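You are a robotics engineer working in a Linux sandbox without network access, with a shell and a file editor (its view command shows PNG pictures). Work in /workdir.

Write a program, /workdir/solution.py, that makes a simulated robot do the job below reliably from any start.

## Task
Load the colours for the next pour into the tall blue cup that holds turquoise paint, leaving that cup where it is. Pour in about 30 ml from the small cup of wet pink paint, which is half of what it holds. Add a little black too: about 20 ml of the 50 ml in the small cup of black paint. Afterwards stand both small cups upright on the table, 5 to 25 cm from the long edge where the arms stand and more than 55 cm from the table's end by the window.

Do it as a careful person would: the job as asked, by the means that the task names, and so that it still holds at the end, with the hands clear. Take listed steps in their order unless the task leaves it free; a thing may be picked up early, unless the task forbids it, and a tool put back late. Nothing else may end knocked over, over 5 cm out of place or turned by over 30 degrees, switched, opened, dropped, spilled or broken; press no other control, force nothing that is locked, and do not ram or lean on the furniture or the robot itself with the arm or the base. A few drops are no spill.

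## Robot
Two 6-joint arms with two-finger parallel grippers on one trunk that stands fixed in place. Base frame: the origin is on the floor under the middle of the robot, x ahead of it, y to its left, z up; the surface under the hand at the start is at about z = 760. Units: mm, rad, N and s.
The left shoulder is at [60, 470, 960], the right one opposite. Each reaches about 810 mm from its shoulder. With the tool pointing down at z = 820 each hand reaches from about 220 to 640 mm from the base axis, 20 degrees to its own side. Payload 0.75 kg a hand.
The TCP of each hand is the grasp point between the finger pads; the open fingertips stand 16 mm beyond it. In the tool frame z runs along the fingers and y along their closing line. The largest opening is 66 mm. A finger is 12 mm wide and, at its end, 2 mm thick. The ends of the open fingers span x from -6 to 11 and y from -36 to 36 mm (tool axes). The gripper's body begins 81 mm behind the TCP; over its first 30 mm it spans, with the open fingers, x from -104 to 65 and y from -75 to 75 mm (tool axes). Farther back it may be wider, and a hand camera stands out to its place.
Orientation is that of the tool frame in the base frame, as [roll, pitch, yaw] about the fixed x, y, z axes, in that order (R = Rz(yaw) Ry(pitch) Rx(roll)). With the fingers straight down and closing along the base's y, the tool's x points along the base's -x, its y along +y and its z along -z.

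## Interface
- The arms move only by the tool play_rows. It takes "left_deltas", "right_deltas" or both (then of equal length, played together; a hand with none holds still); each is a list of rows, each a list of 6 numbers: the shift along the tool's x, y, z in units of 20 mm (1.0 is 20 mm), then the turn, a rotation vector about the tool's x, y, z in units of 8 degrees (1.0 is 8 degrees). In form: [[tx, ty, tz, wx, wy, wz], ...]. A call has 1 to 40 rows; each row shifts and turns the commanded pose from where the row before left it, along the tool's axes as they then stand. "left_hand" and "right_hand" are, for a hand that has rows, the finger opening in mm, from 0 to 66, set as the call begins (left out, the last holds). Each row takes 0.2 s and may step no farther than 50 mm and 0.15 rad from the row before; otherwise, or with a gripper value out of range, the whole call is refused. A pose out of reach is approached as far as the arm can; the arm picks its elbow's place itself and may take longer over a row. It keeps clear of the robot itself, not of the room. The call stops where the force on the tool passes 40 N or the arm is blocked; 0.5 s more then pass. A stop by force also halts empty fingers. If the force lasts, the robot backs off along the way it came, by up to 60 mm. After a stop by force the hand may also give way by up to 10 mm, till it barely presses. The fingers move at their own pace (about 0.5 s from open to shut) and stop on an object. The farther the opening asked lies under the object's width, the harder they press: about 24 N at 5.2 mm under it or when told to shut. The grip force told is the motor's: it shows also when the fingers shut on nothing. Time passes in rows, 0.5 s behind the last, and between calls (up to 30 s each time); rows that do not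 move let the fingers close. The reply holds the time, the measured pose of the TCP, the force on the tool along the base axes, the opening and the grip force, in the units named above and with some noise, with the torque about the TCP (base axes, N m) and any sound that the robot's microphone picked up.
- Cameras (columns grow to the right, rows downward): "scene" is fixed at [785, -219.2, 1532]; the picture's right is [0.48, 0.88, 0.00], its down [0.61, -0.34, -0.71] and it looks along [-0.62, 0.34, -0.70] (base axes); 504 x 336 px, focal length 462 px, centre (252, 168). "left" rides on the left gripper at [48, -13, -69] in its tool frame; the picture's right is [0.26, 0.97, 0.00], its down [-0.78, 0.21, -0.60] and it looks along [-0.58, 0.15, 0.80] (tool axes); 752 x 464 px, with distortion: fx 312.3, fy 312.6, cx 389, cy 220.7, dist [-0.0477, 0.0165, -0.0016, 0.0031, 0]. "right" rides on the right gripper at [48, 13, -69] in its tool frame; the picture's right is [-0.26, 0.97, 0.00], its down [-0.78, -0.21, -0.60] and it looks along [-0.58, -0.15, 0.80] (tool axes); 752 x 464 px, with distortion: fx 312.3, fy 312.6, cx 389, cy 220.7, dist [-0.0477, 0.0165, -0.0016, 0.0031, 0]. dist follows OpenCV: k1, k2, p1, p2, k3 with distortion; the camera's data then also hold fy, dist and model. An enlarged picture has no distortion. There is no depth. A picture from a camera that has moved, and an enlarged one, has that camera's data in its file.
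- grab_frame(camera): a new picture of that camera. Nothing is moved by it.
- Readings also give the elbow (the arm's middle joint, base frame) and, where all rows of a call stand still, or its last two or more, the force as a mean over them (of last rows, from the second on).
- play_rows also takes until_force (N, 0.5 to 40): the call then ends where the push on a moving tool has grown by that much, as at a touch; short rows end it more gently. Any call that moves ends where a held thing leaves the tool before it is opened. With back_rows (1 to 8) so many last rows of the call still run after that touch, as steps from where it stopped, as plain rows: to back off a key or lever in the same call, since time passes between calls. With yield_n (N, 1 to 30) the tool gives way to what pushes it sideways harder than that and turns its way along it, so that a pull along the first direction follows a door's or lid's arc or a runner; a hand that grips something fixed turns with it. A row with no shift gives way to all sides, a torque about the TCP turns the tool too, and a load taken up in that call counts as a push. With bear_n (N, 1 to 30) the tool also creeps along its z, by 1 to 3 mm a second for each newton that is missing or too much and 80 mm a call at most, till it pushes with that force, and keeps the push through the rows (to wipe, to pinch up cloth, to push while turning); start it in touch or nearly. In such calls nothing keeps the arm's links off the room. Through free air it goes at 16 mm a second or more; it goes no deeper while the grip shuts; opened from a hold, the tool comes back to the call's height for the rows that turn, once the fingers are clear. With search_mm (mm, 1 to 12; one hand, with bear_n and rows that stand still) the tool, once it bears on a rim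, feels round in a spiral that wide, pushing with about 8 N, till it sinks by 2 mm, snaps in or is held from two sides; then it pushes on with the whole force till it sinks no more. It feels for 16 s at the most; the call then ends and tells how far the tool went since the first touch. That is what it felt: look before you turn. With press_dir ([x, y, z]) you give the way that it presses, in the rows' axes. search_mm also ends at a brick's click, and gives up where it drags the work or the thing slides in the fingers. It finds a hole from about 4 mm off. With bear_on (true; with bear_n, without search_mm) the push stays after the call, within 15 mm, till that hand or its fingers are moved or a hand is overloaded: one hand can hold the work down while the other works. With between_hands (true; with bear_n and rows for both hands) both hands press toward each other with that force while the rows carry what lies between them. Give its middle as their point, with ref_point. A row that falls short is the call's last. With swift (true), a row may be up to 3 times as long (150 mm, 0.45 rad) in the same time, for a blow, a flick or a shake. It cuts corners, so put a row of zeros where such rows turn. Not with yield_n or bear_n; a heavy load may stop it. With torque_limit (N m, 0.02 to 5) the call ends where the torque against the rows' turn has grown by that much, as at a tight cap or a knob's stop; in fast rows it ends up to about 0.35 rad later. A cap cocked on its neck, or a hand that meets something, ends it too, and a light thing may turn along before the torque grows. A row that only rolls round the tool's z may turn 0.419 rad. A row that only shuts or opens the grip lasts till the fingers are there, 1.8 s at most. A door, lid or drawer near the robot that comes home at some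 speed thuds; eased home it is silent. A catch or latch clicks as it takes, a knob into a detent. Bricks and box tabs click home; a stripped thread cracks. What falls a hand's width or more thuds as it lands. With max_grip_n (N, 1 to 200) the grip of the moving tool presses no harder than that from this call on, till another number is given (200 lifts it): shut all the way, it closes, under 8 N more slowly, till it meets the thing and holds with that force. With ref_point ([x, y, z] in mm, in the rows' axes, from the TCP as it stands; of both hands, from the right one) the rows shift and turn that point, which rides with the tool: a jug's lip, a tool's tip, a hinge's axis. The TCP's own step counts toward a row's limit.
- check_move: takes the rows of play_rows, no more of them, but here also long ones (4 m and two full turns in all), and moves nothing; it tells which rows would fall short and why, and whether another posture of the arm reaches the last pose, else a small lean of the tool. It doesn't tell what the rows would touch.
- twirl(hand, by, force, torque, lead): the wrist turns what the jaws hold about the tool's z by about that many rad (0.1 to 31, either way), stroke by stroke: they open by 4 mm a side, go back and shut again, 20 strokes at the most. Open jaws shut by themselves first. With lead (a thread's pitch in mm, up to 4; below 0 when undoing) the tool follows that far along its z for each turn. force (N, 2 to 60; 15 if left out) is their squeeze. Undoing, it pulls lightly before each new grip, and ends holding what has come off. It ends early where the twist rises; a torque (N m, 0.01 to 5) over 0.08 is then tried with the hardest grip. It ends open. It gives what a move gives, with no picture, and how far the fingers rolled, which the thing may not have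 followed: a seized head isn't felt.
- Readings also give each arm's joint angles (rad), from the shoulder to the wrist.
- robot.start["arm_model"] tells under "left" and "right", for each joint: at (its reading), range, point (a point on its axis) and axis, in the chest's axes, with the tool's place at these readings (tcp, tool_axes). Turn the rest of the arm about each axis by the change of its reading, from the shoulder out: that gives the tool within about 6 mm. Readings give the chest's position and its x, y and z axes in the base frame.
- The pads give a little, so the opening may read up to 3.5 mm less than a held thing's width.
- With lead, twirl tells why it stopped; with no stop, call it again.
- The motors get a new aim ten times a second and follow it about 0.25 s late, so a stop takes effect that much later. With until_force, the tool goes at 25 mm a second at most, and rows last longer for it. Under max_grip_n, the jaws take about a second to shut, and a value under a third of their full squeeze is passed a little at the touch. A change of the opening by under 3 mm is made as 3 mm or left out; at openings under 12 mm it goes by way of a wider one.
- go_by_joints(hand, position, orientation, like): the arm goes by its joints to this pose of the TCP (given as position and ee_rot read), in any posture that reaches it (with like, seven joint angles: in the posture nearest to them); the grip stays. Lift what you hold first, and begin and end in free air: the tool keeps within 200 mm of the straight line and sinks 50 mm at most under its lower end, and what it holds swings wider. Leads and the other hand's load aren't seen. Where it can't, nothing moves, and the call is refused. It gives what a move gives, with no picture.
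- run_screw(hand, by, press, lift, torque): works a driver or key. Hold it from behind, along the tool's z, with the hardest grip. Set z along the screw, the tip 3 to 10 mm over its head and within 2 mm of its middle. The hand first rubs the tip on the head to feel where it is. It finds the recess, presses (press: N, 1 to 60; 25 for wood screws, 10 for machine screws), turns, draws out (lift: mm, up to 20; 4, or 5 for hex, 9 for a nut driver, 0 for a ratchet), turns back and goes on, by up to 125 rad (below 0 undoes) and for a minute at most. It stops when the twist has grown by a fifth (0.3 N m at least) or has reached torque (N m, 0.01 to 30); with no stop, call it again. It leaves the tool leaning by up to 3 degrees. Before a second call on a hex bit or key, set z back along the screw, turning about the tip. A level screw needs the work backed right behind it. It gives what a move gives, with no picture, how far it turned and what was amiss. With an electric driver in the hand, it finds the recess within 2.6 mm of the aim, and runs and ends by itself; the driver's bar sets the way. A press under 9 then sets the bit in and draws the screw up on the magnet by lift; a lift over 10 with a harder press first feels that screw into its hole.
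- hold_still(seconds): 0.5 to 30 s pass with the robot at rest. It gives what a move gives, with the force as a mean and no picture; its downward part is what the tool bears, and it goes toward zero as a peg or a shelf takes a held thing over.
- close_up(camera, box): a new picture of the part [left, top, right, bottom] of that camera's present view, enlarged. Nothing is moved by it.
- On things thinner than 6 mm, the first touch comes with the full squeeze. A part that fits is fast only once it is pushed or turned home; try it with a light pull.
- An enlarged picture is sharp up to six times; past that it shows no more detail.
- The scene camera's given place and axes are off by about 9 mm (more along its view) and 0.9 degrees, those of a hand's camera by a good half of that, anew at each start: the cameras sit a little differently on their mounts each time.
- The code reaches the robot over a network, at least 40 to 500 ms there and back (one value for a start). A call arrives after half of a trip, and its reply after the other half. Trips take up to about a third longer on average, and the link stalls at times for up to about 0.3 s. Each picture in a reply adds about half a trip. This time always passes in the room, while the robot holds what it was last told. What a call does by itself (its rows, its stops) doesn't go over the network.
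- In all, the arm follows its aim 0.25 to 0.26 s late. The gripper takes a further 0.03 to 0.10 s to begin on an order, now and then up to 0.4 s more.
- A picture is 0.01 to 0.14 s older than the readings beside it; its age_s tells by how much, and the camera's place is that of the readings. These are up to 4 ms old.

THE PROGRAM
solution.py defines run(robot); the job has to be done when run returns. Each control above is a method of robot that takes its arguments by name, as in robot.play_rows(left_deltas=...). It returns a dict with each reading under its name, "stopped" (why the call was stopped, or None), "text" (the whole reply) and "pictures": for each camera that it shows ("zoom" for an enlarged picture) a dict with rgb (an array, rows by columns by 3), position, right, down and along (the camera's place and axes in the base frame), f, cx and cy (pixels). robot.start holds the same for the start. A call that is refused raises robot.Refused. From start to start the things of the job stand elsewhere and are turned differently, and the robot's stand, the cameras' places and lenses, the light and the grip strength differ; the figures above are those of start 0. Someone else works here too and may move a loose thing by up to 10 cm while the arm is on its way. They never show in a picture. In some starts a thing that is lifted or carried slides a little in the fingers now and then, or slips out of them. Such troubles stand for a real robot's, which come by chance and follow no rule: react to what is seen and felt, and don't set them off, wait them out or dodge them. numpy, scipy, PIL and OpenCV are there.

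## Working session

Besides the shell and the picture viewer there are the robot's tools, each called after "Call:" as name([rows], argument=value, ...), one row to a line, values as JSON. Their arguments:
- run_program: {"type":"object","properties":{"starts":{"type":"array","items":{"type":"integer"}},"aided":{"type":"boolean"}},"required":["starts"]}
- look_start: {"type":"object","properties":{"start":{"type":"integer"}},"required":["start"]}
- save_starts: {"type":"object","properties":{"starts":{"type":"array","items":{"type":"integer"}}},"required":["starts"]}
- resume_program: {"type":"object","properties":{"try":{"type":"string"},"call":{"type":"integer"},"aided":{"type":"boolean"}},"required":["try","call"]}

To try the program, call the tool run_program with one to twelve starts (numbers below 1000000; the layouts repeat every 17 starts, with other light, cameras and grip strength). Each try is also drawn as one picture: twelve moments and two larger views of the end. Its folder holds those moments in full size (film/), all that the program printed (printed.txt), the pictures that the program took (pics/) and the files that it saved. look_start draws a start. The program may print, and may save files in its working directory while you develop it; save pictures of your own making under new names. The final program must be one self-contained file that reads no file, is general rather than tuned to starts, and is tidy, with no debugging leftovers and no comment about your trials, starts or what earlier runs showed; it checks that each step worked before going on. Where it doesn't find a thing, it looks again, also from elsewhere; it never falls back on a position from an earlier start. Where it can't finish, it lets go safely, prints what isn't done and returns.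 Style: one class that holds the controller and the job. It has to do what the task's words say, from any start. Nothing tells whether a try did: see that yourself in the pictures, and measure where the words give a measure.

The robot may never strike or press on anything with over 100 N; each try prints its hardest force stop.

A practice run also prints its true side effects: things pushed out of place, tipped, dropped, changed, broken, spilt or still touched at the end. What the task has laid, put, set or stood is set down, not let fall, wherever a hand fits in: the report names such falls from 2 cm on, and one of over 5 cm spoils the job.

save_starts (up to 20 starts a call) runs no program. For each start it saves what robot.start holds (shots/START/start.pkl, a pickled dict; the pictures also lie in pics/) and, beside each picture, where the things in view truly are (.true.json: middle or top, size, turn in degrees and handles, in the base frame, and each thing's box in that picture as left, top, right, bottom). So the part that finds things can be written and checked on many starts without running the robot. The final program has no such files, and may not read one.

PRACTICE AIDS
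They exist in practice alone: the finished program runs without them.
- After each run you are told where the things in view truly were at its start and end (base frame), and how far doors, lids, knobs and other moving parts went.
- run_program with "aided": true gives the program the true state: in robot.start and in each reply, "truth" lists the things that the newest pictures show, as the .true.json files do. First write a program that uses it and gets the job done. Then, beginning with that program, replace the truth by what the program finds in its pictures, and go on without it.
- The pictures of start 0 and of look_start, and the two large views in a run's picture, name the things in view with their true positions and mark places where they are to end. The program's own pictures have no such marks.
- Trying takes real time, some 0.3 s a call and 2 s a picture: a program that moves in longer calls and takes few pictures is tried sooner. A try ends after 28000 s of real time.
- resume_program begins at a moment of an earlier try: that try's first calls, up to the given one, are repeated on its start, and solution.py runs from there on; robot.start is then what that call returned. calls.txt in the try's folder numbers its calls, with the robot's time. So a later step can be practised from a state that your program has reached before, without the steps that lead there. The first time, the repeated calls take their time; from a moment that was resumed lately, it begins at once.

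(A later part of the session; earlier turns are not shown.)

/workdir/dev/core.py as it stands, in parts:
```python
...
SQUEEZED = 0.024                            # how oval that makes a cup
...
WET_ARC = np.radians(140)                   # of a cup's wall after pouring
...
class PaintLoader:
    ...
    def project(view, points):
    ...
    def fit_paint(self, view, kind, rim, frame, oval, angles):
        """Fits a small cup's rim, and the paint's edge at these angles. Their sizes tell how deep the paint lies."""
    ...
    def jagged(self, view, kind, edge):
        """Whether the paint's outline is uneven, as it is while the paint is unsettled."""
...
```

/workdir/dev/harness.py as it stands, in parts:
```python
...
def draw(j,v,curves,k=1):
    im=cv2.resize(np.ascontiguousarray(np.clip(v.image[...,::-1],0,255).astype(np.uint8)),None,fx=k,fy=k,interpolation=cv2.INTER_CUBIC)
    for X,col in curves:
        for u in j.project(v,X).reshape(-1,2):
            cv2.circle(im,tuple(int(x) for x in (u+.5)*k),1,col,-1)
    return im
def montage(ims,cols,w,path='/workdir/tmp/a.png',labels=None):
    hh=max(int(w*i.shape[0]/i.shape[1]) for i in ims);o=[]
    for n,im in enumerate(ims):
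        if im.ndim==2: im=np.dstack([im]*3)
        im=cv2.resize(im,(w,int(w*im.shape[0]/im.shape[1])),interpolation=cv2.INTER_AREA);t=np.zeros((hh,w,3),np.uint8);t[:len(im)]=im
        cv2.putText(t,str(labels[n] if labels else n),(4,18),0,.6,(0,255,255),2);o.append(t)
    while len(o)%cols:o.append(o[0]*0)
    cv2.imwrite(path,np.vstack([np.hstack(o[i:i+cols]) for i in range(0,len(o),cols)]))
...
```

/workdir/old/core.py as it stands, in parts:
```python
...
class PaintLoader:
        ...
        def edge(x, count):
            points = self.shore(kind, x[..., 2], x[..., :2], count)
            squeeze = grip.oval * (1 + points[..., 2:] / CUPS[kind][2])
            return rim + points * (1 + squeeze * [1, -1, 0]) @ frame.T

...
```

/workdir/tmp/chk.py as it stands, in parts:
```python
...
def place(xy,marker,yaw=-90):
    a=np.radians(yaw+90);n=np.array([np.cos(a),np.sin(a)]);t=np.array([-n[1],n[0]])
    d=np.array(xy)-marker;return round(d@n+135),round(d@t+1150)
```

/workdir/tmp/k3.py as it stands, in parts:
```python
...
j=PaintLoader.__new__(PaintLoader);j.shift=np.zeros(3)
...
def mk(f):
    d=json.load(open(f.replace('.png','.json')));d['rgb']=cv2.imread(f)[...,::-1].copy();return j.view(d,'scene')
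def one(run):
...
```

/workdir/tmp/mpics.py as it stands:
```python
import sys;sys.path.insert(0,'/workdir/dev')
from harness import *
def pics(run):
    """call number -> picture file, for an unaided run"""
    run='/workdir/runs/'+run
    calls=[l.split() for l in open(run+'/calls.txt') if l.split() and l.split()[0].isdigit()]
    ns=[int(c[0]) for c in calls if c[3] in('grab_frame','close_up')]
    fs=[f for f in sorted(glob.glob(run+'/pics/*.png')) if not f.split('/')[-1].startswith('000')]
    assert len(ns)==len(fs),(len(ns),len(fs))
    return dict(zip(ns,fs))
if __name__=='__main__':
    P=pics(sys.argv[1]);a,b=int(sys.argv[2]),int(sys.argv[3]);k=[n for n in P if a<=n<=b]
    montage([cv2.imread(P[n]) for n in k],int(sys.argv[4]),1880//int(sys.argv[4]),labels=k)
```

Call:
run_program(starts=[289883,472220,968544,664154,307595,360453,633311,261065,794830])

```text
start 289883: the program ran to its end; ended at 343 s after 151 calls; force stops 0; side effects: none; picture: runs/030_start289883/film.png
truly, at the start (base frame, mm): used cup with dried pink paint middle [416.0, 448.0, 790.0], turned -46.0 degrees; blue rinsing cup middle [472.0, 117.0, 815.0], turned -103.0 degrees; table front edge top [405.0, 500.0, 760.0], turned -90.0 degrees; small paint cup middle [340.0, -74.0, 788.0], turned 70.0 degrees; microfibre cloth middle [401.0, -431.0, 762.0], its own corners [[245.0, -262.0, 740.0], [246.0, -585.0, 737.0], [556.0, -593.0, 763.0], [558.0, -270.0, 765.0]], 100% lying open; black paint bottle nozzle cap middle [700.0, 276.0, 978.0], turned -105.0 degrees; kitchen scale tare button middle [614.0, -545.0, 779.0], slid to -0.0 (shut 0.0, open 2.0); black paint bottle middle [700.0, 276.0, 864.0], turned -105.0 degrees; sponge middle [614.0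, -318.0, 776.0]; kitchen scale middle [700.0, -490.0, 769.0], turned -90.0 degrees
truly, at the end (base frame, mm): used cup with dried pink paint middle [409.0, 457.0, 790.0], turned -47.0 degrees; blue rinsing cup middle [472.0, 117.0, 815.0], turned -102.0 degrees; small paint cup middle [368.0, 213.0, 788.0], turned 45.0 degrees; microfibre cloth middle [401.0, -431.0, 762.0], its own corners [[245.0, -262.0, 740.0], [246.0, -585.0, 737.0], [556.0, -593.0, 763.0], [558.0, -270.0, 765.0]], 100% lying open
truly, parts that move: kitchen scale tare button slides from 0 (shut) to 2 (open) mm: -0 at the start, -0 to -0 on the way, -0 at the end
The pink cup holds 42 of its 59 ml.
The pink cup holds 30 of its 59 ml.
The black cup holds 37 of its 49 ml.
The black cup holds 31 of its 49 ml.
The black cup holds 28 of its 49 ml.
Poured 29 ml of pink paint.
Poured 21 ml of black paint.

start 472220: the program ran to its end; ended at 341 s after 141 calls; force stops 0; side effects: none; picture: runs/030_start472220/film.png
truly, at the start (base frame, mm): used cup with dried pink paint middle [453.0, 290.0, 790.0], turned 85.0 degrees; blue rinsing cup middle [340.0, 165.0, 815.0], turned 66.0 degrees; table front edge top [355.0, 550.0, 760.0], turned -90.0 degrees; small paint cup middle [307.0, -33.0, 788.0], turned -123.0 degrees; microfibre cloth middle [351.0, -381.0, 762.0], its own corners [[195.0, -212.0, 740.0], [196.0, -535.0, 737.0], [506.0, -543.0, 763.0], [508.0, -220.0, 765.0]], 100% lying open; black paint bottle nozzle cap middle [581.0, 250.0, 978.0], turned -105.0 degrees; kitchen scale tare button middle [564.0, -495.0, 779.0], slid to -0.0 (shut 0.0, open 2.0); kitchen scale middle [650.0, -440.0, 769.0], turned -90.0 degrees; sponge middle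 [564.0, -268.0, 776.0]; black paint bottle middle [581.0, 250.0, 864.0], turned -105.0 degrees
truly, at the end (base frame, mm): used cup with dried pink paint middle [426.0, 295.0, 790.0], turned 77.0 degrees; blue rinsing cup middle [340.0, 165.0, 815.0], turned 66.0 degrees; table front edge top [355.0, 550.0, 760.0], turned -90.0 degrees; small paint cup middle [325.0, 390.0, 788.0], turned -88.0 degrees; microfibre cloth middle [351.0, -381.0, 762.0], its own corners [[195.0, -212.0, 740.0], [196.0, -535.0, 737.0], [506.0, -543.0, 763.0], [508.0, -220.0, 765.0]], 100% lying open; black paint bottle nozzle cap middle [581.0, 250.0, 978.0], turned -105.0 degrees; kitchen scale tare button middle [564.0, -495.0, 779.0], slid to -0.0 (shut 0.0, open 2.0); black paint bottle middle [581.0, 250.0, 864.0], turned -105.0 degrees
truly, parts that move: kitchen scale tare button slides from 0 (shut) to 2 (open) mm: -0 at the start, -0 to -0 on the way, -0 at the end
The pink cup holds 44 of its 59 ml.
The pink cup holds 32 of its 59 ml.
The pink cup holds 31 of its 59 ml.
The black cup holds 39 of its 49 ml.
The black cup holds 29 of its 49 ml.
Poured 28 ml of pink paint.
Poured 19 ml of black paint.

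start 968544: the program ran to its end; ended at 418 s after 163 calls; force stops 0; side effects: none; picture: runs/030_start968544/film.png
truly, at the start (base frame, mm): used cup with dried pink paint middle [480.0, 265.0, 790.0], turned 0.0 degrees; blue rinsing cup middle [444.0, 142.0, 815.0], turned -54.0 degrees; table front edge top [405.0, 500.0, 760.0], turned -90.0 degrees; small paint cup middle [312.0, -60.0, 788.0], turned 130.0 degrees; black paint bottle nozzle cap middle [609.0, 200.0, 978.0], turned -105.0 degrees; black paint bottle middle [609.0, 200.0, 864.0], turned -105.0 degrees
truly, at the end (base frame, mm): used cup with dried pink paint middle [466.0, 301.0, 790.0], turned 1.0 degrees; blue rinsing cup middle [444.0, 142.0, 815.0], turned -54.0 degrees; table front edge top [405.0, 500.0, 760.0], turned -90.0 degrees; small paint cup middle [360.0, 400.0, 788.0], turned 138.0 degrees; microfibre cloth middle [401.0, -431.0, 762.0], its own corners [[245.0, -262.0, 740.0], [245.0, -585.0, 737.0], [556.0, -593.0, 763.0], [558.0, -270.0, 765.0]], 100% lying open; black paint bottle nozzle cap middle [609.0, 200.0, 978.0], turned -105.0 degrees
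The pink cup holds 47 of its 59 ml.
The pink cup holds 32 of its 59 ml.
The pink cup holds 28 of its 59 ml.
The black cup holds 40 of its 48 ml.
The black cup holds 28 of its 48 ml.
Poured 31 ml of pink paint.
Poured 20 ml of black paint.

start 664154: the program ran to its end; ended at 416 s after 184 calls; force stops 0; side effects: none; picture: runs/030_start664154/film.png
truly, at the start (base frame, mm): used cup with dried pink paint middle [326.0, 87.0, 790.0], turned -77.0 degrees; blue rinsing cup middle [438.0, 94.0, 815.0], turned -177.0 degrees; table front edge top [355.0, 350.0, 760.0], turned -90.0 degrees; small paint cup middle [410.0, -159.0, 788.0], turned -49.0 degrees; black paint bottle nozzle cap middle [650.0, 111.0, 978.0], turned -105.0 degrees; black paint bottle middle [650.0, 111.0, 864.0], turned -105.0 degrees; white mixing cup middle [600.0, -110.0, 808.0], turned -90.0 degrees
truly, at the end (base frame, mm): used cup with dried pink paint middle [358.0, 245.0, 790.0], turned -91.0 degrees; blue rinsing cup middle [438.0, 94.0, 815.0], turned -177.0 degrees; table front edge top [355.0, 350.0, 760.0], turned -90.0 degrees; small paint cup middle [390.0, -51.0, 788.0], turned -30.0 degrees; microfibre cloth middle [351.0, -581.0, 762.0], its own corners [[195.0, -412.0, 740.0], [195.0, -735.0, 737.0], [506.0, -743.0, 763.0], [508.0, -420.0, 765.0]], 100% lying open; sponge middle [564.0, -469.0, 776.0]
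The pink cup holds 46 of its 59 ml.
The pink cup holds 32 of its 59 ml.
The pink cup holds 28 of its 59 ml.
The black cup holds 37 of its 48 ml.
The black cup holds 25 of its 48 ml.
Poured 31 ml of pink paint.
Poured 23 ml of black paint.

start 307595: the program ran to its end; ended at 302 s after 139 calls; force stops 0; side effects: none; picture: runs/030_start307595/film.png
truly, at the start (base frame, mm): used cup with dried pink paint middle [361.0, 80.0, 790.0], turned -134.0 degrees; blue rinsing cup middle [517.0, -45.0, 815.0], turned 155.0 degrees; table front edge top [455.0, 350.0, 760.0], turned -90.0 degrees; small paint cup middle [461.0, -201.0, 788.0], turned 112.0 degrees
truly, at the end (base frame, mm): used cup with dried pink paint middle [419.0, 100.0, 790.0], turned -148.0 degrees; blue rinsing cup middle [517.0, -45.0, 815.0], turned 155.0 degrees; small paint cup middle [413.0, -130.0, 788.0], turned 117.0 degrees; microfibre cloth middle [451.0, -581.0, 762.0], its own corners [[295.0, -412.0, 740.0], [295.0, -735.0, 737.0], [606.0, -743.0, 763.0], [608.0, -420.0, 765.0]], 100% lying open
The pink cup holds 50 of its 59 ml.
The pink cup holds 31 of its 59 ml.
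The black cup holds 37 of its 49 ml.
The black cup holds 30 of its 49 ml.
Poured 28 ml of pink paint.
Poured 19 ml of black paint.

start 360453: the program ran to its end; ended at 449 s after 161 calls; force stops 0; side effects: none; picture: runs/030_start360453/film.png
truly, at the start (base frame, mm): used cup with dried pink paint middle [643.0, -363.0, 790.0], turned -55.0 degrees; blue rinsing cup middle [484.0, -600.0, 815.0], turned -153.0 degrees; table front edge top [781.0, -286.0, 760.0], turned -135.0 degrees; small paint cup middle [373.0, -559.0, 788.0], turned 155.0 degrees; black paint bottle nozzle cap middle [733.0, -663.0, 978.0], turned -150.0 degrees
truly, at the end (base frame, mm): used cup with dried pink paint middle [645.0, -369.0, 790.0], turned -58.0 degrees; blue rinsing cup middle [484.0, -600.0, 815.0], turned -153.0 degrees; table front edge top [781.0, -286.0, 760.0], turned -135.0 degrees; small paint cup middle [536.0, -492.0, 788.0], turned 151.0 degrees
The pink cup holds 41 of its 59 ml.
The pink cup holds 35 of its 59 ml.
The pink cup holds 29 of its 59 ml.
The black cup holds 36 of its 49 ml.
The black cup holds 31 of its 49 ml.
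Poured 31 ml of pink paint.
Poured 18 ml of black paint.

start 633311: the program ran to its end; ended at 325 s after 151 calls; force stops 0; side effects: none; picture: runs/030_start633311/film.png
truly, at the start (base frame, mm): used cup with dried pink paint middle [427.0, 215.0, 790.0], turned -156.0 degrees; blue rinsing cup middle [420.0, 60.0, 815.0], turned 134.0 degrees; table front edge top [405.0, 500.0, 760.0], turned -90.0 degrees; small paint cup middle [346.0, -97.0, 788.0], turned -3.0 degrees; black paint bottle nozzle cap middle [650.0, 200.0, 978.0], turned -105.0 degrees; black paint bottle middle [650.0, 200.0, 864.0], turned -105.0 degrees
truly, at the end (base frame, mm): used cup with dried pink paint middle [418.0, 236.0, 790.0], turned -151.0 degrees; blue rinsing cup middle [420.0, 60.0, 815.0], turned 134.0 degrees; table front edge top [405.0, 500.0, 760.0], turned -90.0 degrees; small paint cup middle [378.0, -49.0, 788.0], turned 3.0 degrees; microfibre cloth middle [401.0, -431.0, 762.0], its own corners [[245.0, -262.0, 740.0], [245.0, -585.0, 737.0], [556.0, -593.0, 763.0], [558.0, -270.0, 765.0]], 100% lying open
The pink cup holds 38 of its 59 ml.
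The pink cup holds 31 of its 59 ml.
The pink cup holds 29 of its 59 ml.
The black cup holds 39 of its 49 ml.
The black cup holds 30 of its 49 ml.
Poured 30 ml of pink paint.
Poured 18 ml of black paint.

start 261065: the program ran to its end; ended at 276 s after 133 calls; force stops 0; side effects: none; picture: runs/030_start261065/film.png
truly, at the start (base frame, mm): used cup with dried pink paint middle [439.0, 157.0, 790.0], turned -42.0 degrees; blue rinsing cup middle [481.0, 31.0, 815.0], turned -19.0 degrees; table front edge top [355.0, 450.0, 760.0], turned -90.0 degrees; small paint cup middle [403.0, -89.0, 788.0], turned 140.0 degrees; black paint bottle nozzle cap middle [693.0, 150.0, 978.0], turned -105.0 degrees; white mixing cup middle [600.0, -10.0, 808.0], turned -90.0 degrees; wooden stir stick middle [580.0, -120.0, 761.0], turned -8.0 degrees
truly, at the end (base frame, mm): used cup with dried pink paint middle [415.0, 178.0, 790.0], turned -32.0 degrees; blue rinsing cup middle [481.0, 31.0, 815.0], turned -19.0 degrees; table front edge top [355.0, 450.0, 760.0], turned -90.0 degrees; small paint cup middle [416.0, 331.0, 788.0], turned -171.0 degrees; microfibre cloth middle [351.0, -481.0, 762.0], its own corners [[195.0, -312.0, 740.0], [195.0, -635.0, 737.0], [506.0, -643.0, 763.0], [508.0, -320.0, 765.0]], 100% lying open; sponge middle [564.0, -369.0, 776.0]
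The pink cup holds 44 of its 59 ml.
The pink cup holds 31 of its 59 ml.
The black cup holds 37 of its 48 ml.
The black cup holds 28 of its 48 ml.
Poured 28 ml of pink paint.
Poured 20 ml of black paint.

start 794830: the program ran to its end; ended at 331 s after 138 calls; force stops 0; side effects: none; picture: runs/030_start794830/film.png
truly, at the start (base frame, mm): used cup with dried pink paint middle [399.0, 149.0, 790.0], turned 48.0 degrees; blue rinsing cup middle [422.0, 10.0, 815.0], turned 134.0 degrees; small paint cup middle [359.0, -113.0, 788.0], turned -151.0 degrees; black paint bottle nozzle cap middle [655.0, 100.0, 978.0], turned -105.0 degrees; black paint bottle middle [655.0, 100.0, 864.0], turned -105.0 degrees
truly, at the end (base frame, mm): used cup with dried pink paint middle [418.0, 150.0, 790.0], turned 33.0 degrees; blue rinsing cup middle [422.0, 10.0, 815.0], turned 134.0 degrees; small paint cup middle [460.0, -124.0, 788.0], turned -141.0 degrees; microfibre cloth middle [451.0, -531.0, 762.0], its own corners [[295.0, -362.0, 740.0], [295.0, -685.0, 737.0], [606.0, -693.0, 763.0], [608.0, -370.0, 765.0]], 100% lying open
The pink cup holds 39 of its 59 ml.
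The pink cup holds 31 of its 59 ml.
The black cup holds 37 of its 49 ml.
The black cup holds 29 of its 49 ml.
Poured 28 ml of pink paint.
Poured 19 ml of black paint.
```

```bash
cd /workdir; cat tmp/chk.py
```

```text
import numpy as np
def place(xy,marker,yaw=-90):
    a=np.radians(yaw+90);n=np.array([np.cos(a),np.sin(a)]);t=np.array([-n[1],n[0]])
    d=np.array(xy)-marker;return round(d@n+135),round(d@t+1150)
```

```bash
cd /workdir/tmp; python -c "
from chk import place
for s,m,y,a,b in [(279171,(455,350),-90,(426,40),(421,-135)),(937952,(355,550),-90,(428,306),(329,403)),
(289883,(405,500),-90,(409,457),(368,213)),(472220,(355,550),-90,(426,295),(325,390)),(968544,(405,500),-90,(466,301),(360,400)),(664154,(355,350),-90,(358,245),(390,-51)),(307595,(455,350),-90,(419,100),(413,-130)),(360453,(781,-286),-135,(645,-369),(536,-492)),(633311,(405,500),-90,(418,236),(378,-49)),(261065,(355,450),-90,(415,178),(416,331)),(794830,(455,400),-90,(418,150),(460,-124))]:
    print(s,place(a,m,y),place(b,m,y))
"
```

```text
279171 (106, 840) (101, 665)
937952 (208, 906) (109, 1003)
289883 (139, 1107) (98, 863)
472220 (206, 895) (105, 990)
968544 (196, 951) (90, 1050)
664154 (138, 1045) (170, 749)
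307595 (99, 900) (93, 670)
360453 (98, 995) (107, 831)
633311 (148, 886) (108, 601)
261065 (195, 878) (196, 1031)
794830 (98, 900) (140, 626)
```

View /workdir/runs/030_start664154/film.png

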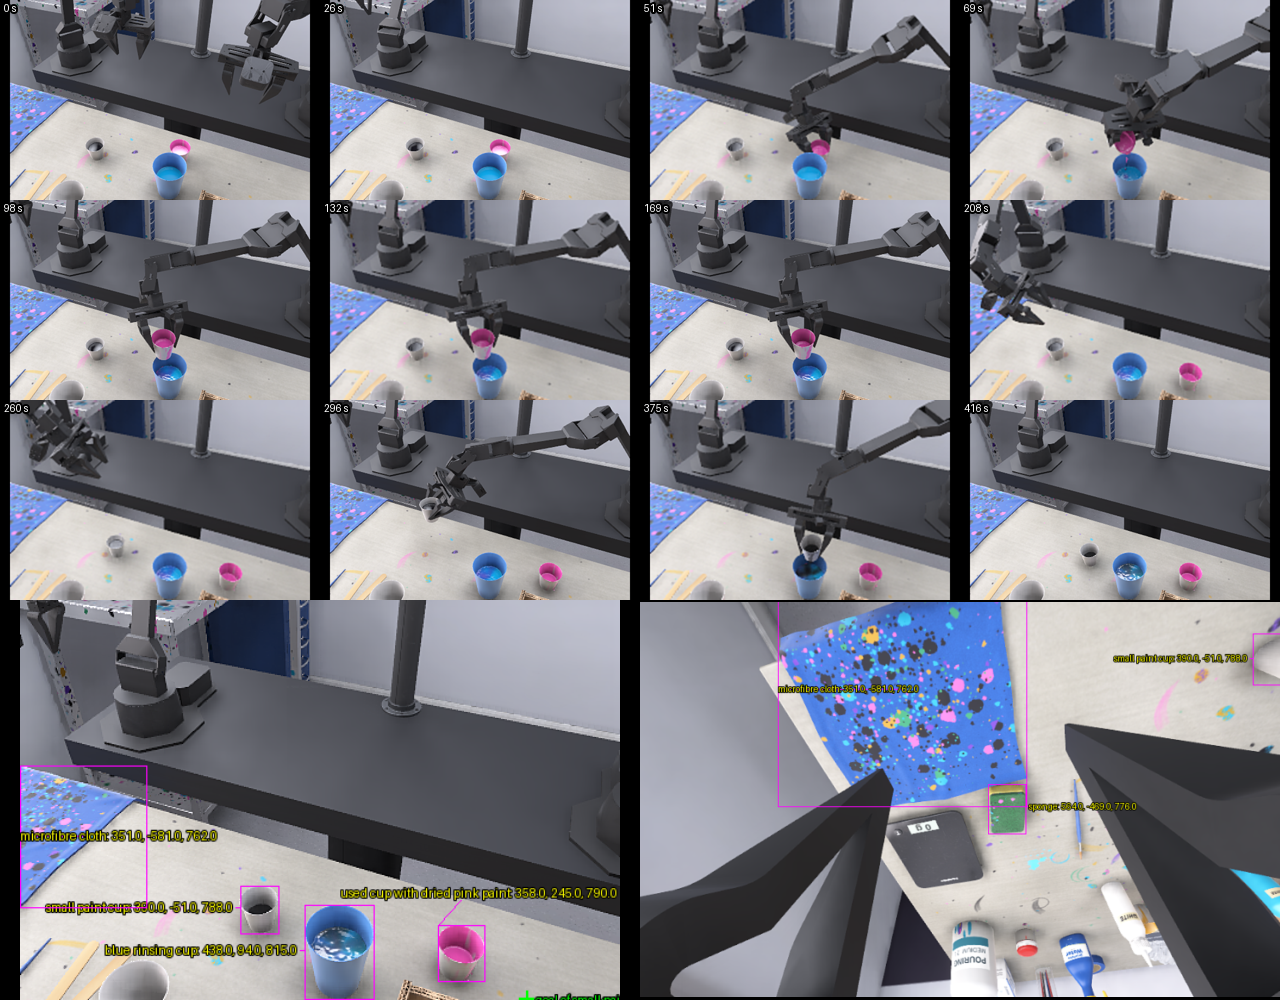

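Call:
run_program(starts=[182077,55641,178560,276819,129136,87947,833464,624105])

```text
start 182077: the program ran to its end; ended at 359 s after 152 calls; force stops 0; side effects: none; picture: runs/031_start182077/film.png
truly, at the start (base frame, mm): used cup with dried pink paint middle [425.0, 310.0, 790.0], turned -137.0 degrees; blue rinsing cup middle [500.0, 118.0, 815.0], turned -133.0 degrees; table front edge top [405.0, 500.0, 760.0], turned -90.0 degrees; small paint cup middle [301.0, -34.0, 788.0], turned 169.0 degrees; black paint bottle nozzle cap middle [700.0, 280.0, 978.0], turned -105.0 degrees; black paint bottle middle [700.0, 280.0, 864.0], turned -105.0 degrees
truly, at the end (base frame, mm): used cup with dried pink paint middle [408.0, 319.0, 790.0], turned -128.0 degrees; blue rinsing cup middle [500.0, 118.0, 815.0], turned -133.0 degrees; small paint cup middle [358.0, 443.0, 788.0], turned -145.0 degrees; microfibre cloth middle [401.0, -431.0, 762.0], its own corners [[245.0, -262.0, 740.0], [246.0, -585.0, 737.0], [556.0, -593.0, 763.0], [558.0, -270.0, 765.0]], 100% lying open
The pink cup holds 44 of its 59 ml.
The pink cup holds 30 of its 59 ml.
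The black cup holds 38 of its 48 ml.
The black cup holds 31 of its 48 ml.
The black cup holds 27 of its 48 ml.
Poured 29 ml of pink paint.
Poured 21 ml of black paint.

start 55641: the program ran to its end; ended at 320 s after 145 calls; force stops 0; side effects: none; picture: runs/031_start55641/film.png
truly, at the start (base frame, mm): used cup with dried pink paint middle [337.0, 358.0, 790.0], turned -115.0 degrees; blue rinsing cup middle [447.0, 109.0, 815.0], turned 21.0 degrees; table front edge top [405.0, 500.0, 760.0], turned -90.0 degrees; small paint cup middle [337.0, -91.0, 788.0], turned -13.0 degrees; black paint bottle nozzle cap middle [627.0, 200.0, 978.0], turned -105.0 degrees; black paint bottle middle [627.0, 200.0, 864.0], turned -105.0 degrees
truly, at the end (base frame, mm): used cup with dried pink paint middle [373.0, 344.0, 790.0], turned -124.0 degrees; blue rinsing cup middle [447.0, 109.0, 815.0], turned 21.0 degrees; table front edge top [405.0, 500.0, 760.0], turned -90.0 degrees; small paint cup middle [472.0, 444.0, 788.0], turned -16.0 degrees; microfibre cloth middle [401.0, -431.0, 762.0], its own corners [[245.0, -262.0, 740.0], [246.0, -585.0, 737.0], [556.0, -593.0, 763.0], [558.0, -270.0, 765.0]], 100% lying open
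The pink cup holds 43 of its 59 ml.
The pink cup holds 37 of its 59 ml.
The pink cup holds 28 of its 59 ml.
The black cup holds 36 of its 48 ml.
The black cup holds 29 of its 48 ml.
Poured 31 ml of pink paint.
Poured 19 ml of black paint.

start 178560: the program ran to its end; ended at 354 s after 152 calls; force stops 0; side effects: none; picture: runs/031_start178560/film.png
truly, at the start (base frame, mm): used cup with dried pink paint middle [528.0, 178.0, 790.0], turned -95.0 degrees; blue rinsing cup middle [487.0, 65.0, 815.0], turned 150.0 degrees; table front edge top [405.0, 400.0, 760.0], turned -90.0 degrees; small paint cup middle [325.0, -79.0, 788.0], turned 6.0 degrees; black paint bottle nozzle cap middle [648.0, 100.0, 978.0], turned -105.0 degrees; black paint bottle middle [648.0, 100.0, 864.0], turned -105.0 degrees
truly, at the end (base frame, mm): used cup with dried pink paint middle [468.0, 233.0, 790.0], turned -60.0 degrees; blue rinsing cup middle [487.0, 65.0, 815.0], turned 150.0 degrees; table front edge top [405.0, 400.0, 760.0], turned -90.0 degrees; small paint cup middle [342.0, 86.0, 788.0], turned 10.0 degrees; microfibre cloth middle [401.0, -531.0, 762.0], its own corners [[245.0, -362.0, 740.0], [245.0, -685.0, 737.0], [556.0, -693.0, 763.0], [558.0, -370.0, 765.0]], 100% lying open
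The pink cup holds 46 of its 59 ml.
The pink cup holds 32 of its 59 ml.
The pink cup holds 23 of its 59 ml.
The black cup holds 35 of its 48 ml.
The black cup holds 29 of its 48 ml.
Poured 36 ml of pink paint.
Not done: it should be about 30 ml.
Poured 19 ml of black paint.

start 276819: the program ran to its end; ended at 344 s after 147 calls; force stops 0; side effects: none; picture: runs/031_start276819/film.png
truly, at the start (base frame, mm): used cup with dried pink paint middle [384.0, 176.0, 790.0], turned 46.0 degrees; blue rinsing cup middle [527.0, 77.0, 815.0], turned -64.0 degrees; table front edge top [405.0, 500.0, 760.0], turned -90.0 degrees; small paint cup middle [436.0, -44.0, 788.0], turned 169.0 degrees
truly, at the end (base frame, mm): used cup with dried pink paint middle [413.0, 162.0, 790.0], turned 16.0 degrees; blue rinsing cup middle [527.0, 77.0, 815.0], turned -64.0 degrees; small paint cup middle [413.0, 15.0, 788.0], turned -156.0 degrees; microfibre cloth middle [401.0, -431.0, 762.0], its own corners [[245.0, -262.0, 740.0], [245.0, -585.0, 737.0], [556.0, -593.0, 763.0], [558.0, -270.0, 765.0]], 100% lying open
The pink cup holds 46 of its 59 ml.
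The pink cup holds 30 of its 59 ml.
The black cup holds 42 of its 48 ml.
The black cup holds 28 of its 48 ml.
Poured 29 ml of pink paint.
Poured 19 ml of black paint.

start 129136: the program ran to its end; ended at 375 s after 144 calls; force stops 0; side effects: none; picture: runs/031_start129136/film.png
truly, at the start (base frame, mm): used cup with dried pink paint middle [381.0, 348.0, 790.0], turned 18.0 degrees; blue rinsing cup middle [353.0, 210.0, 815.0], turned -86.0 degrees; table front edge top [355.0, 550.0, 760.0], turned -90.0 degrees; small paint cup middle [308.0, -79.0, 788.0], turned -151.0 degrees; microfibre cloth middle [351.0, -381.0, 762.0], its own corners [[195.0, -212.0, 740.0], [196.0, -535.0, 737.0], [506.0, -543.0, 763.0], [508.0, -220.0, 765.0]], 100% lying open; kitchen scale tare button middle [564.0, -495.0, 779.0], slid to -0.0 (shut 0.0, open 2.0); black paint bottle nozzle cap middle [551.0, 250.0, 978.0], turned -105.0 degrees; kitchen scale middle [650.0, -440.0, 769.0], turned -90.0 degrees; sponge middle [564.0, -268.0, 776.0]; black paint bottle middle [551.0, 250.0, 864.0], turned -105.0 degrees
truly, at the end (base frame, mm): used cup with dried pink paint middle [360.0, 360.0, 790.0], turned 13.0 degrees; blue rinsing cup middle [353.0, 210.0, 815.0], turned -86.0 degrees; table front edge top [355.0, 550.0, 760.0], turned -90.0 degrees; small paint cup middle [313.0, 483.0, 788.0], turned -131.0 degrees; microfibre cloth middle [351.0, -381.0, 762.0], its own corners [[195.0, -212.0, 740.0], [196.0, -535.0, 737.0], [506.0, -543.0, 763.0], [508.0, -220.0, 765.0]], 100% lying open; black paint bottle nozzle cap middle [551.0, 250.0, 978.0], turned -105.0 degrees; black paint bottle middle [551.0, 250.0, 864.0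], turned -105.0 degrees; kitchen scale tare button middle [564.0, -495.0, 779.0], slid to -0.0 (shut 0.0, open 2.0)
truly, parts that move: kitchen scale tare button slides from 0 (shut) to 2 (open) mm: -0 at the start, -0 to -0 on the way, -0 at the end
The pink cup holds 47 of its 59 ml.
The pink cup holds 30 of its 59 ml.
The black cup holds 35 of its 47 ml.
The black cup holds 28 of its 47 ml.
Poured 28 ml of pink paint.
Poured 20 ml of black paint.

start 87947: the program ran to its end; ended at 426 s after 171 calls; force stops 0; side effects: none; picture: runs/031_start87947/film.png
truly, at the start (base frame, mm): used cup with dried pink paint middle [473.0, 148.0, 790.0], turned -67.0 degrees; blue rinsing cup middle [532.0, -52.0, 815.0], turned -164.0 degrees; table front edge top [455.0, 350.0, 760.0], turned -90.0 degrees; small paint cup middle [500.0, -189.0, 788.0], turned -162.0 degrees
truly, at the end (base frame, mm): used cup with dried pink paint middle [413.0, 79.0, 790.0], turned -78.0 degrees; blue rinsing cup middle [532.0, -52.0, 815.0], turned -164.0 degrees; table front edge top [455.0, 350.0, 760.0], turned -90.0 degrees; small paint cup middle [415.0, -144.0, 788.0], turned -156.0 degrees; microfibre cloth middle [451.0, -581.0, 762.0], its own corners [[295.0, -412.0, 740.0], [295.0, -735.0, 737.0], [606.0, -743.0, 763.0], [608.0, -420.0, 765.0]], 100% lying open
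The pink cup holds 44 of its 59 ml.
The pink cup holds 30 of its 59 ml.
The black cup holds 40 of its 48 ml.
The black cup holds 30 of its 48 ml.
Poured 29 ml of pink paint.
Poured 19 ml of black paint.

start 833464: the program ran to its end; ended at 313 s after 141 calls; force stops 0; side effects: none; picture: runs/031_start833464/film.png
truly, at the start (base frame, mm): used cup with dried pink paint middle [418.0, 341.0, 790.0], turned 66.0 degrees; blue rinsing cup middle [514.0, 98.0, 815.0], turned 29.0 degrees; table front edge top [405.0, 500.0, 760.0], turned -90.0 degrees; small paint cup middle [331.0, 18.0, 788.0], turned -178.0 degrees; black paint bottle nozzle cap middle [643.0, 200.0, 978.0], turned -105.0 degrees; black paint bottle middle [643.0, 200.0, 864.0], turned -105.0 degrees
truly, at the end (base frame, mm): used cup with dried pink paint middle [417.0, 341.0, 790.0], turned 76.0 degrees; blue rinsing cup middle [514.0, 98.0, 815.0], turned 29.0 degrees; small paint cup middle [371.0, 95.0, 788.0], turned -172.0 degrees; microfibre cloth middle [401.0, -431.0, 762.0], its own corners [[245.0, -262.0, 740.0], [246.0, -585.0, 737.0], [556.0, -593.0, 763.0], [558.0, -270.0, 765.0]], 100% lying open
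The pink cup holds 43 of its 59 ml.
The pink cup holds 31 of its 59 ml.
The black cup holds 35 of its 47 ml.
The black cup holds 27 of its 47 ml.
Poured 28 ml of pink paint.
Poured 20 ml of black paint.

start 624105: the program ran to its end; ended at 354 s after 149 calls; force stops 0; side effects: none; picture: runs/031_start624105/film.png
truly, at the start (base frame, mm): used cup with dried pink paint middle [377.0, 145.0, 790.0], turned 150.0 degrees; blue rinsing cup middle [505.0, 43.0, 815.0], turned -48.0 degrees; table front edge top [405.0, 400.0, 760.0], turned -90.0 degrees; small paint cup middle [399.0, -89.0, 788.0], turned 147.0 degrees; black paint bottle nozzle cap middle [674.0, 100.0, 978.0], turned -105.0 degrees; black paint bottle middle [674.0, 100.0, 864.0], turned -105.0 degrees
truly, at the end (base frame, mm): used cup with dried pink paint middle [371.0, 158.0, 790.0], turned 149.0 degrees; blue rinsing cup middle [505.0, 43.0, 815.0], turned -48.0 degrees; small paint cup middle [394.0, -43.0, 788.0], turned 157.0 degrees; microfibre cloth middle [401.0, -531.0, 762.0], its own corners [[245.0, -362.0, 740.0], [245.0, -685.0, 737.0], [556.0, -693.0, 763.0], [558.0, -370.0, 765.0]], 100% lying open
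The pink cup holds 45 of its 59 ml.
The pink cup holds 32 of its 59 ml.
The pink cup holds 28 of its 59 ml.
The black cup holds 34 of its 47 ml.
The black cup holds 28 of its 47 ml.
Poured 31 ml of pink paint.
Poured 19 ml of black paint.
```

```bash
cd /workdir; sed -n 30,95p runs/031_start178560/calls.txt | tr '\n' ';'; cat > tmp/k8.py <<'E'
import sys;sys.path.insert(0,'/workdir/dev');sys.path.insert(0,'/workdir/tmp')
from k3 import *
run,kind=sys.argv[1:3];sides=np.radians(float(sys.argv[3]))
R=[r for r in one(run) if r[3]==kind]
ims=[];lab=[]
for _,n,f,kind,rim,frame,rest,seen in R:
    v=mk(f);c=j.fit_paint(v,kind,rim,frame,SQUEEZED,np.linspace(0,2*np.pi,128,endpoint=False))
    d=j.fit_paint(v,kind,rim,frame,SQUEEZED,sides+np.linspace(WET_ARC/2,2*np.pi-WET_ARC/2,128))
    jag=j.jagged(v,kind,d.edge)
    print(n,rest,'rim',((c.rim-v.place)@v.axes.T).round(1),'%.1f %.1f sure %.2f'%(c.paint,d.paint,c.sure),jag,'axis',(c.axis@v.axes.T).round(3))
    im=draw(j,v,[(c.edge[::2],(255,0,0)),(d.edge[::3],(0,255,0))],2)
    m=np.maximum((j.project(v,c.rim)*2).astype(int),340);ims.append(im[m[1]-340:m[1]+340,m[0]-340:m[0]+340]);lab.append('%d %.1f %.1f %s'%(n,c.paint,d.paint,jag))
montage(ims,4,480,labels=lab)
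E
python tmp/k8.py 031_start178560 pink 0
```

```text
30 50.7 s play_rows;31 50.8 s grab_frame;32 53.8 s play_rows;33 55.5 s play_rows;34 55.7 s grab_frame;35 59.4 s play_rows;36 59.6 s grab_frame;37 62.5 s play_rows;38 62.7 s grab_frame;39 65.1 s play_rows;40 65.3 s grab_frame;41 68.8 s play_rows;42 69.0 s grab_frame;43 72.8 s play_rows;44 75.5 s hold_still;45 79.1 s play_rows;46 89.8 s hold_still;47 90.0 s grab_frame;48 99.5 s hold_still;49 99.7 s grab_frame;50 100.6 s grab_frame;51 104.1 s play_rows;52 104.3 s grab_frame;53 108.0 s play_rows;54 110.7 s hold_still;55 114.8 s play_rows;56 125.5 s hold_still;57 125.7 s grab_frame;58 135.2 s hold_still;59 135.3 s grab_frame;60 136.3 s grab_frame;61 140.3 s play_rows;62 140.5 s grab_frame;63 143.7 s play_rows;64 146.4 s hold_still;65 150.8 s play_rows;66 161.4 s hold_still;67 161.6 s grab_frame;68 171.1 s hold_still;69 171.3 s grab_frame;70 182.8 s hold_still;71 183.0 s grab_frame;72 183.8 s grab_frame;73 187.4 s play_rows;74 190.1 s play_rows;75 190.3 s grab_frame;76 193.9 s play_rows;77 195.6 s play_rows;78 197.4 s play_rows;79 199.5 s play_rows;80 201.6 s play_rows;81 201.8 s grab_frame;82 202.2 s close_up;83 205.3 s play_rows;84 207.4 s play_rows;85 209.3 s play_rows;86 211.6 s play_rows;87 211.8 s grab_frame;88 216.6 s go_by_joints;89 216.7 s grab_frame;90 219.3 s play_rows;91 219.4 s grab_frame;92 222.4 s play_rows;93 222.6 s grab_frame;94 223.0 s close_up;95 225.8 s play_rows;38 False rim [ 0.8  2.  61.9] 58.8 58.9 sure 0.95 False axis [ 0.1  0.1 -1. ]
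40 False rim [ 0.6  2.  62. ] 58.7 58.5 sure 0.95 False axis [ 0.1  0.1 -1. ]
47 True rim [ 0.7  2.3 62.4] 46.2 46.3 sure 0.81 False axis [ 0.1  0.1 -1. ]
49 True rim [ 0.6  2.3 62.4] 46.4 46.4 sure 0.95 False axis [ 0.1  0.1 -1. ]
57 True rim [ 0.7  2.2 62.4] 32.0 32.2 sure 0.79 False axis [ 0.1  0.1 -1. ]
59 True rim [ 0.7  2.3 62.4] 32.0 32.1 sure 0.98 False axis [ 0.1  0.1 -1. ]
67 True rim [ 0.6  2.3 62.5] 16.3 14.4 sure 0.74 True axis [ 0.1  0.1 -1. ]
69 True rim [ 0.6  1.9 62. ] 20.6 18.5 sure 0.94 True axis [ 0.1  0.1 -1. ]
71 True rim [ 0.6  1.9 62. ] 20.6 18.6 sure 0.95 True axis [ 0.1  0.1 -1. ]
```

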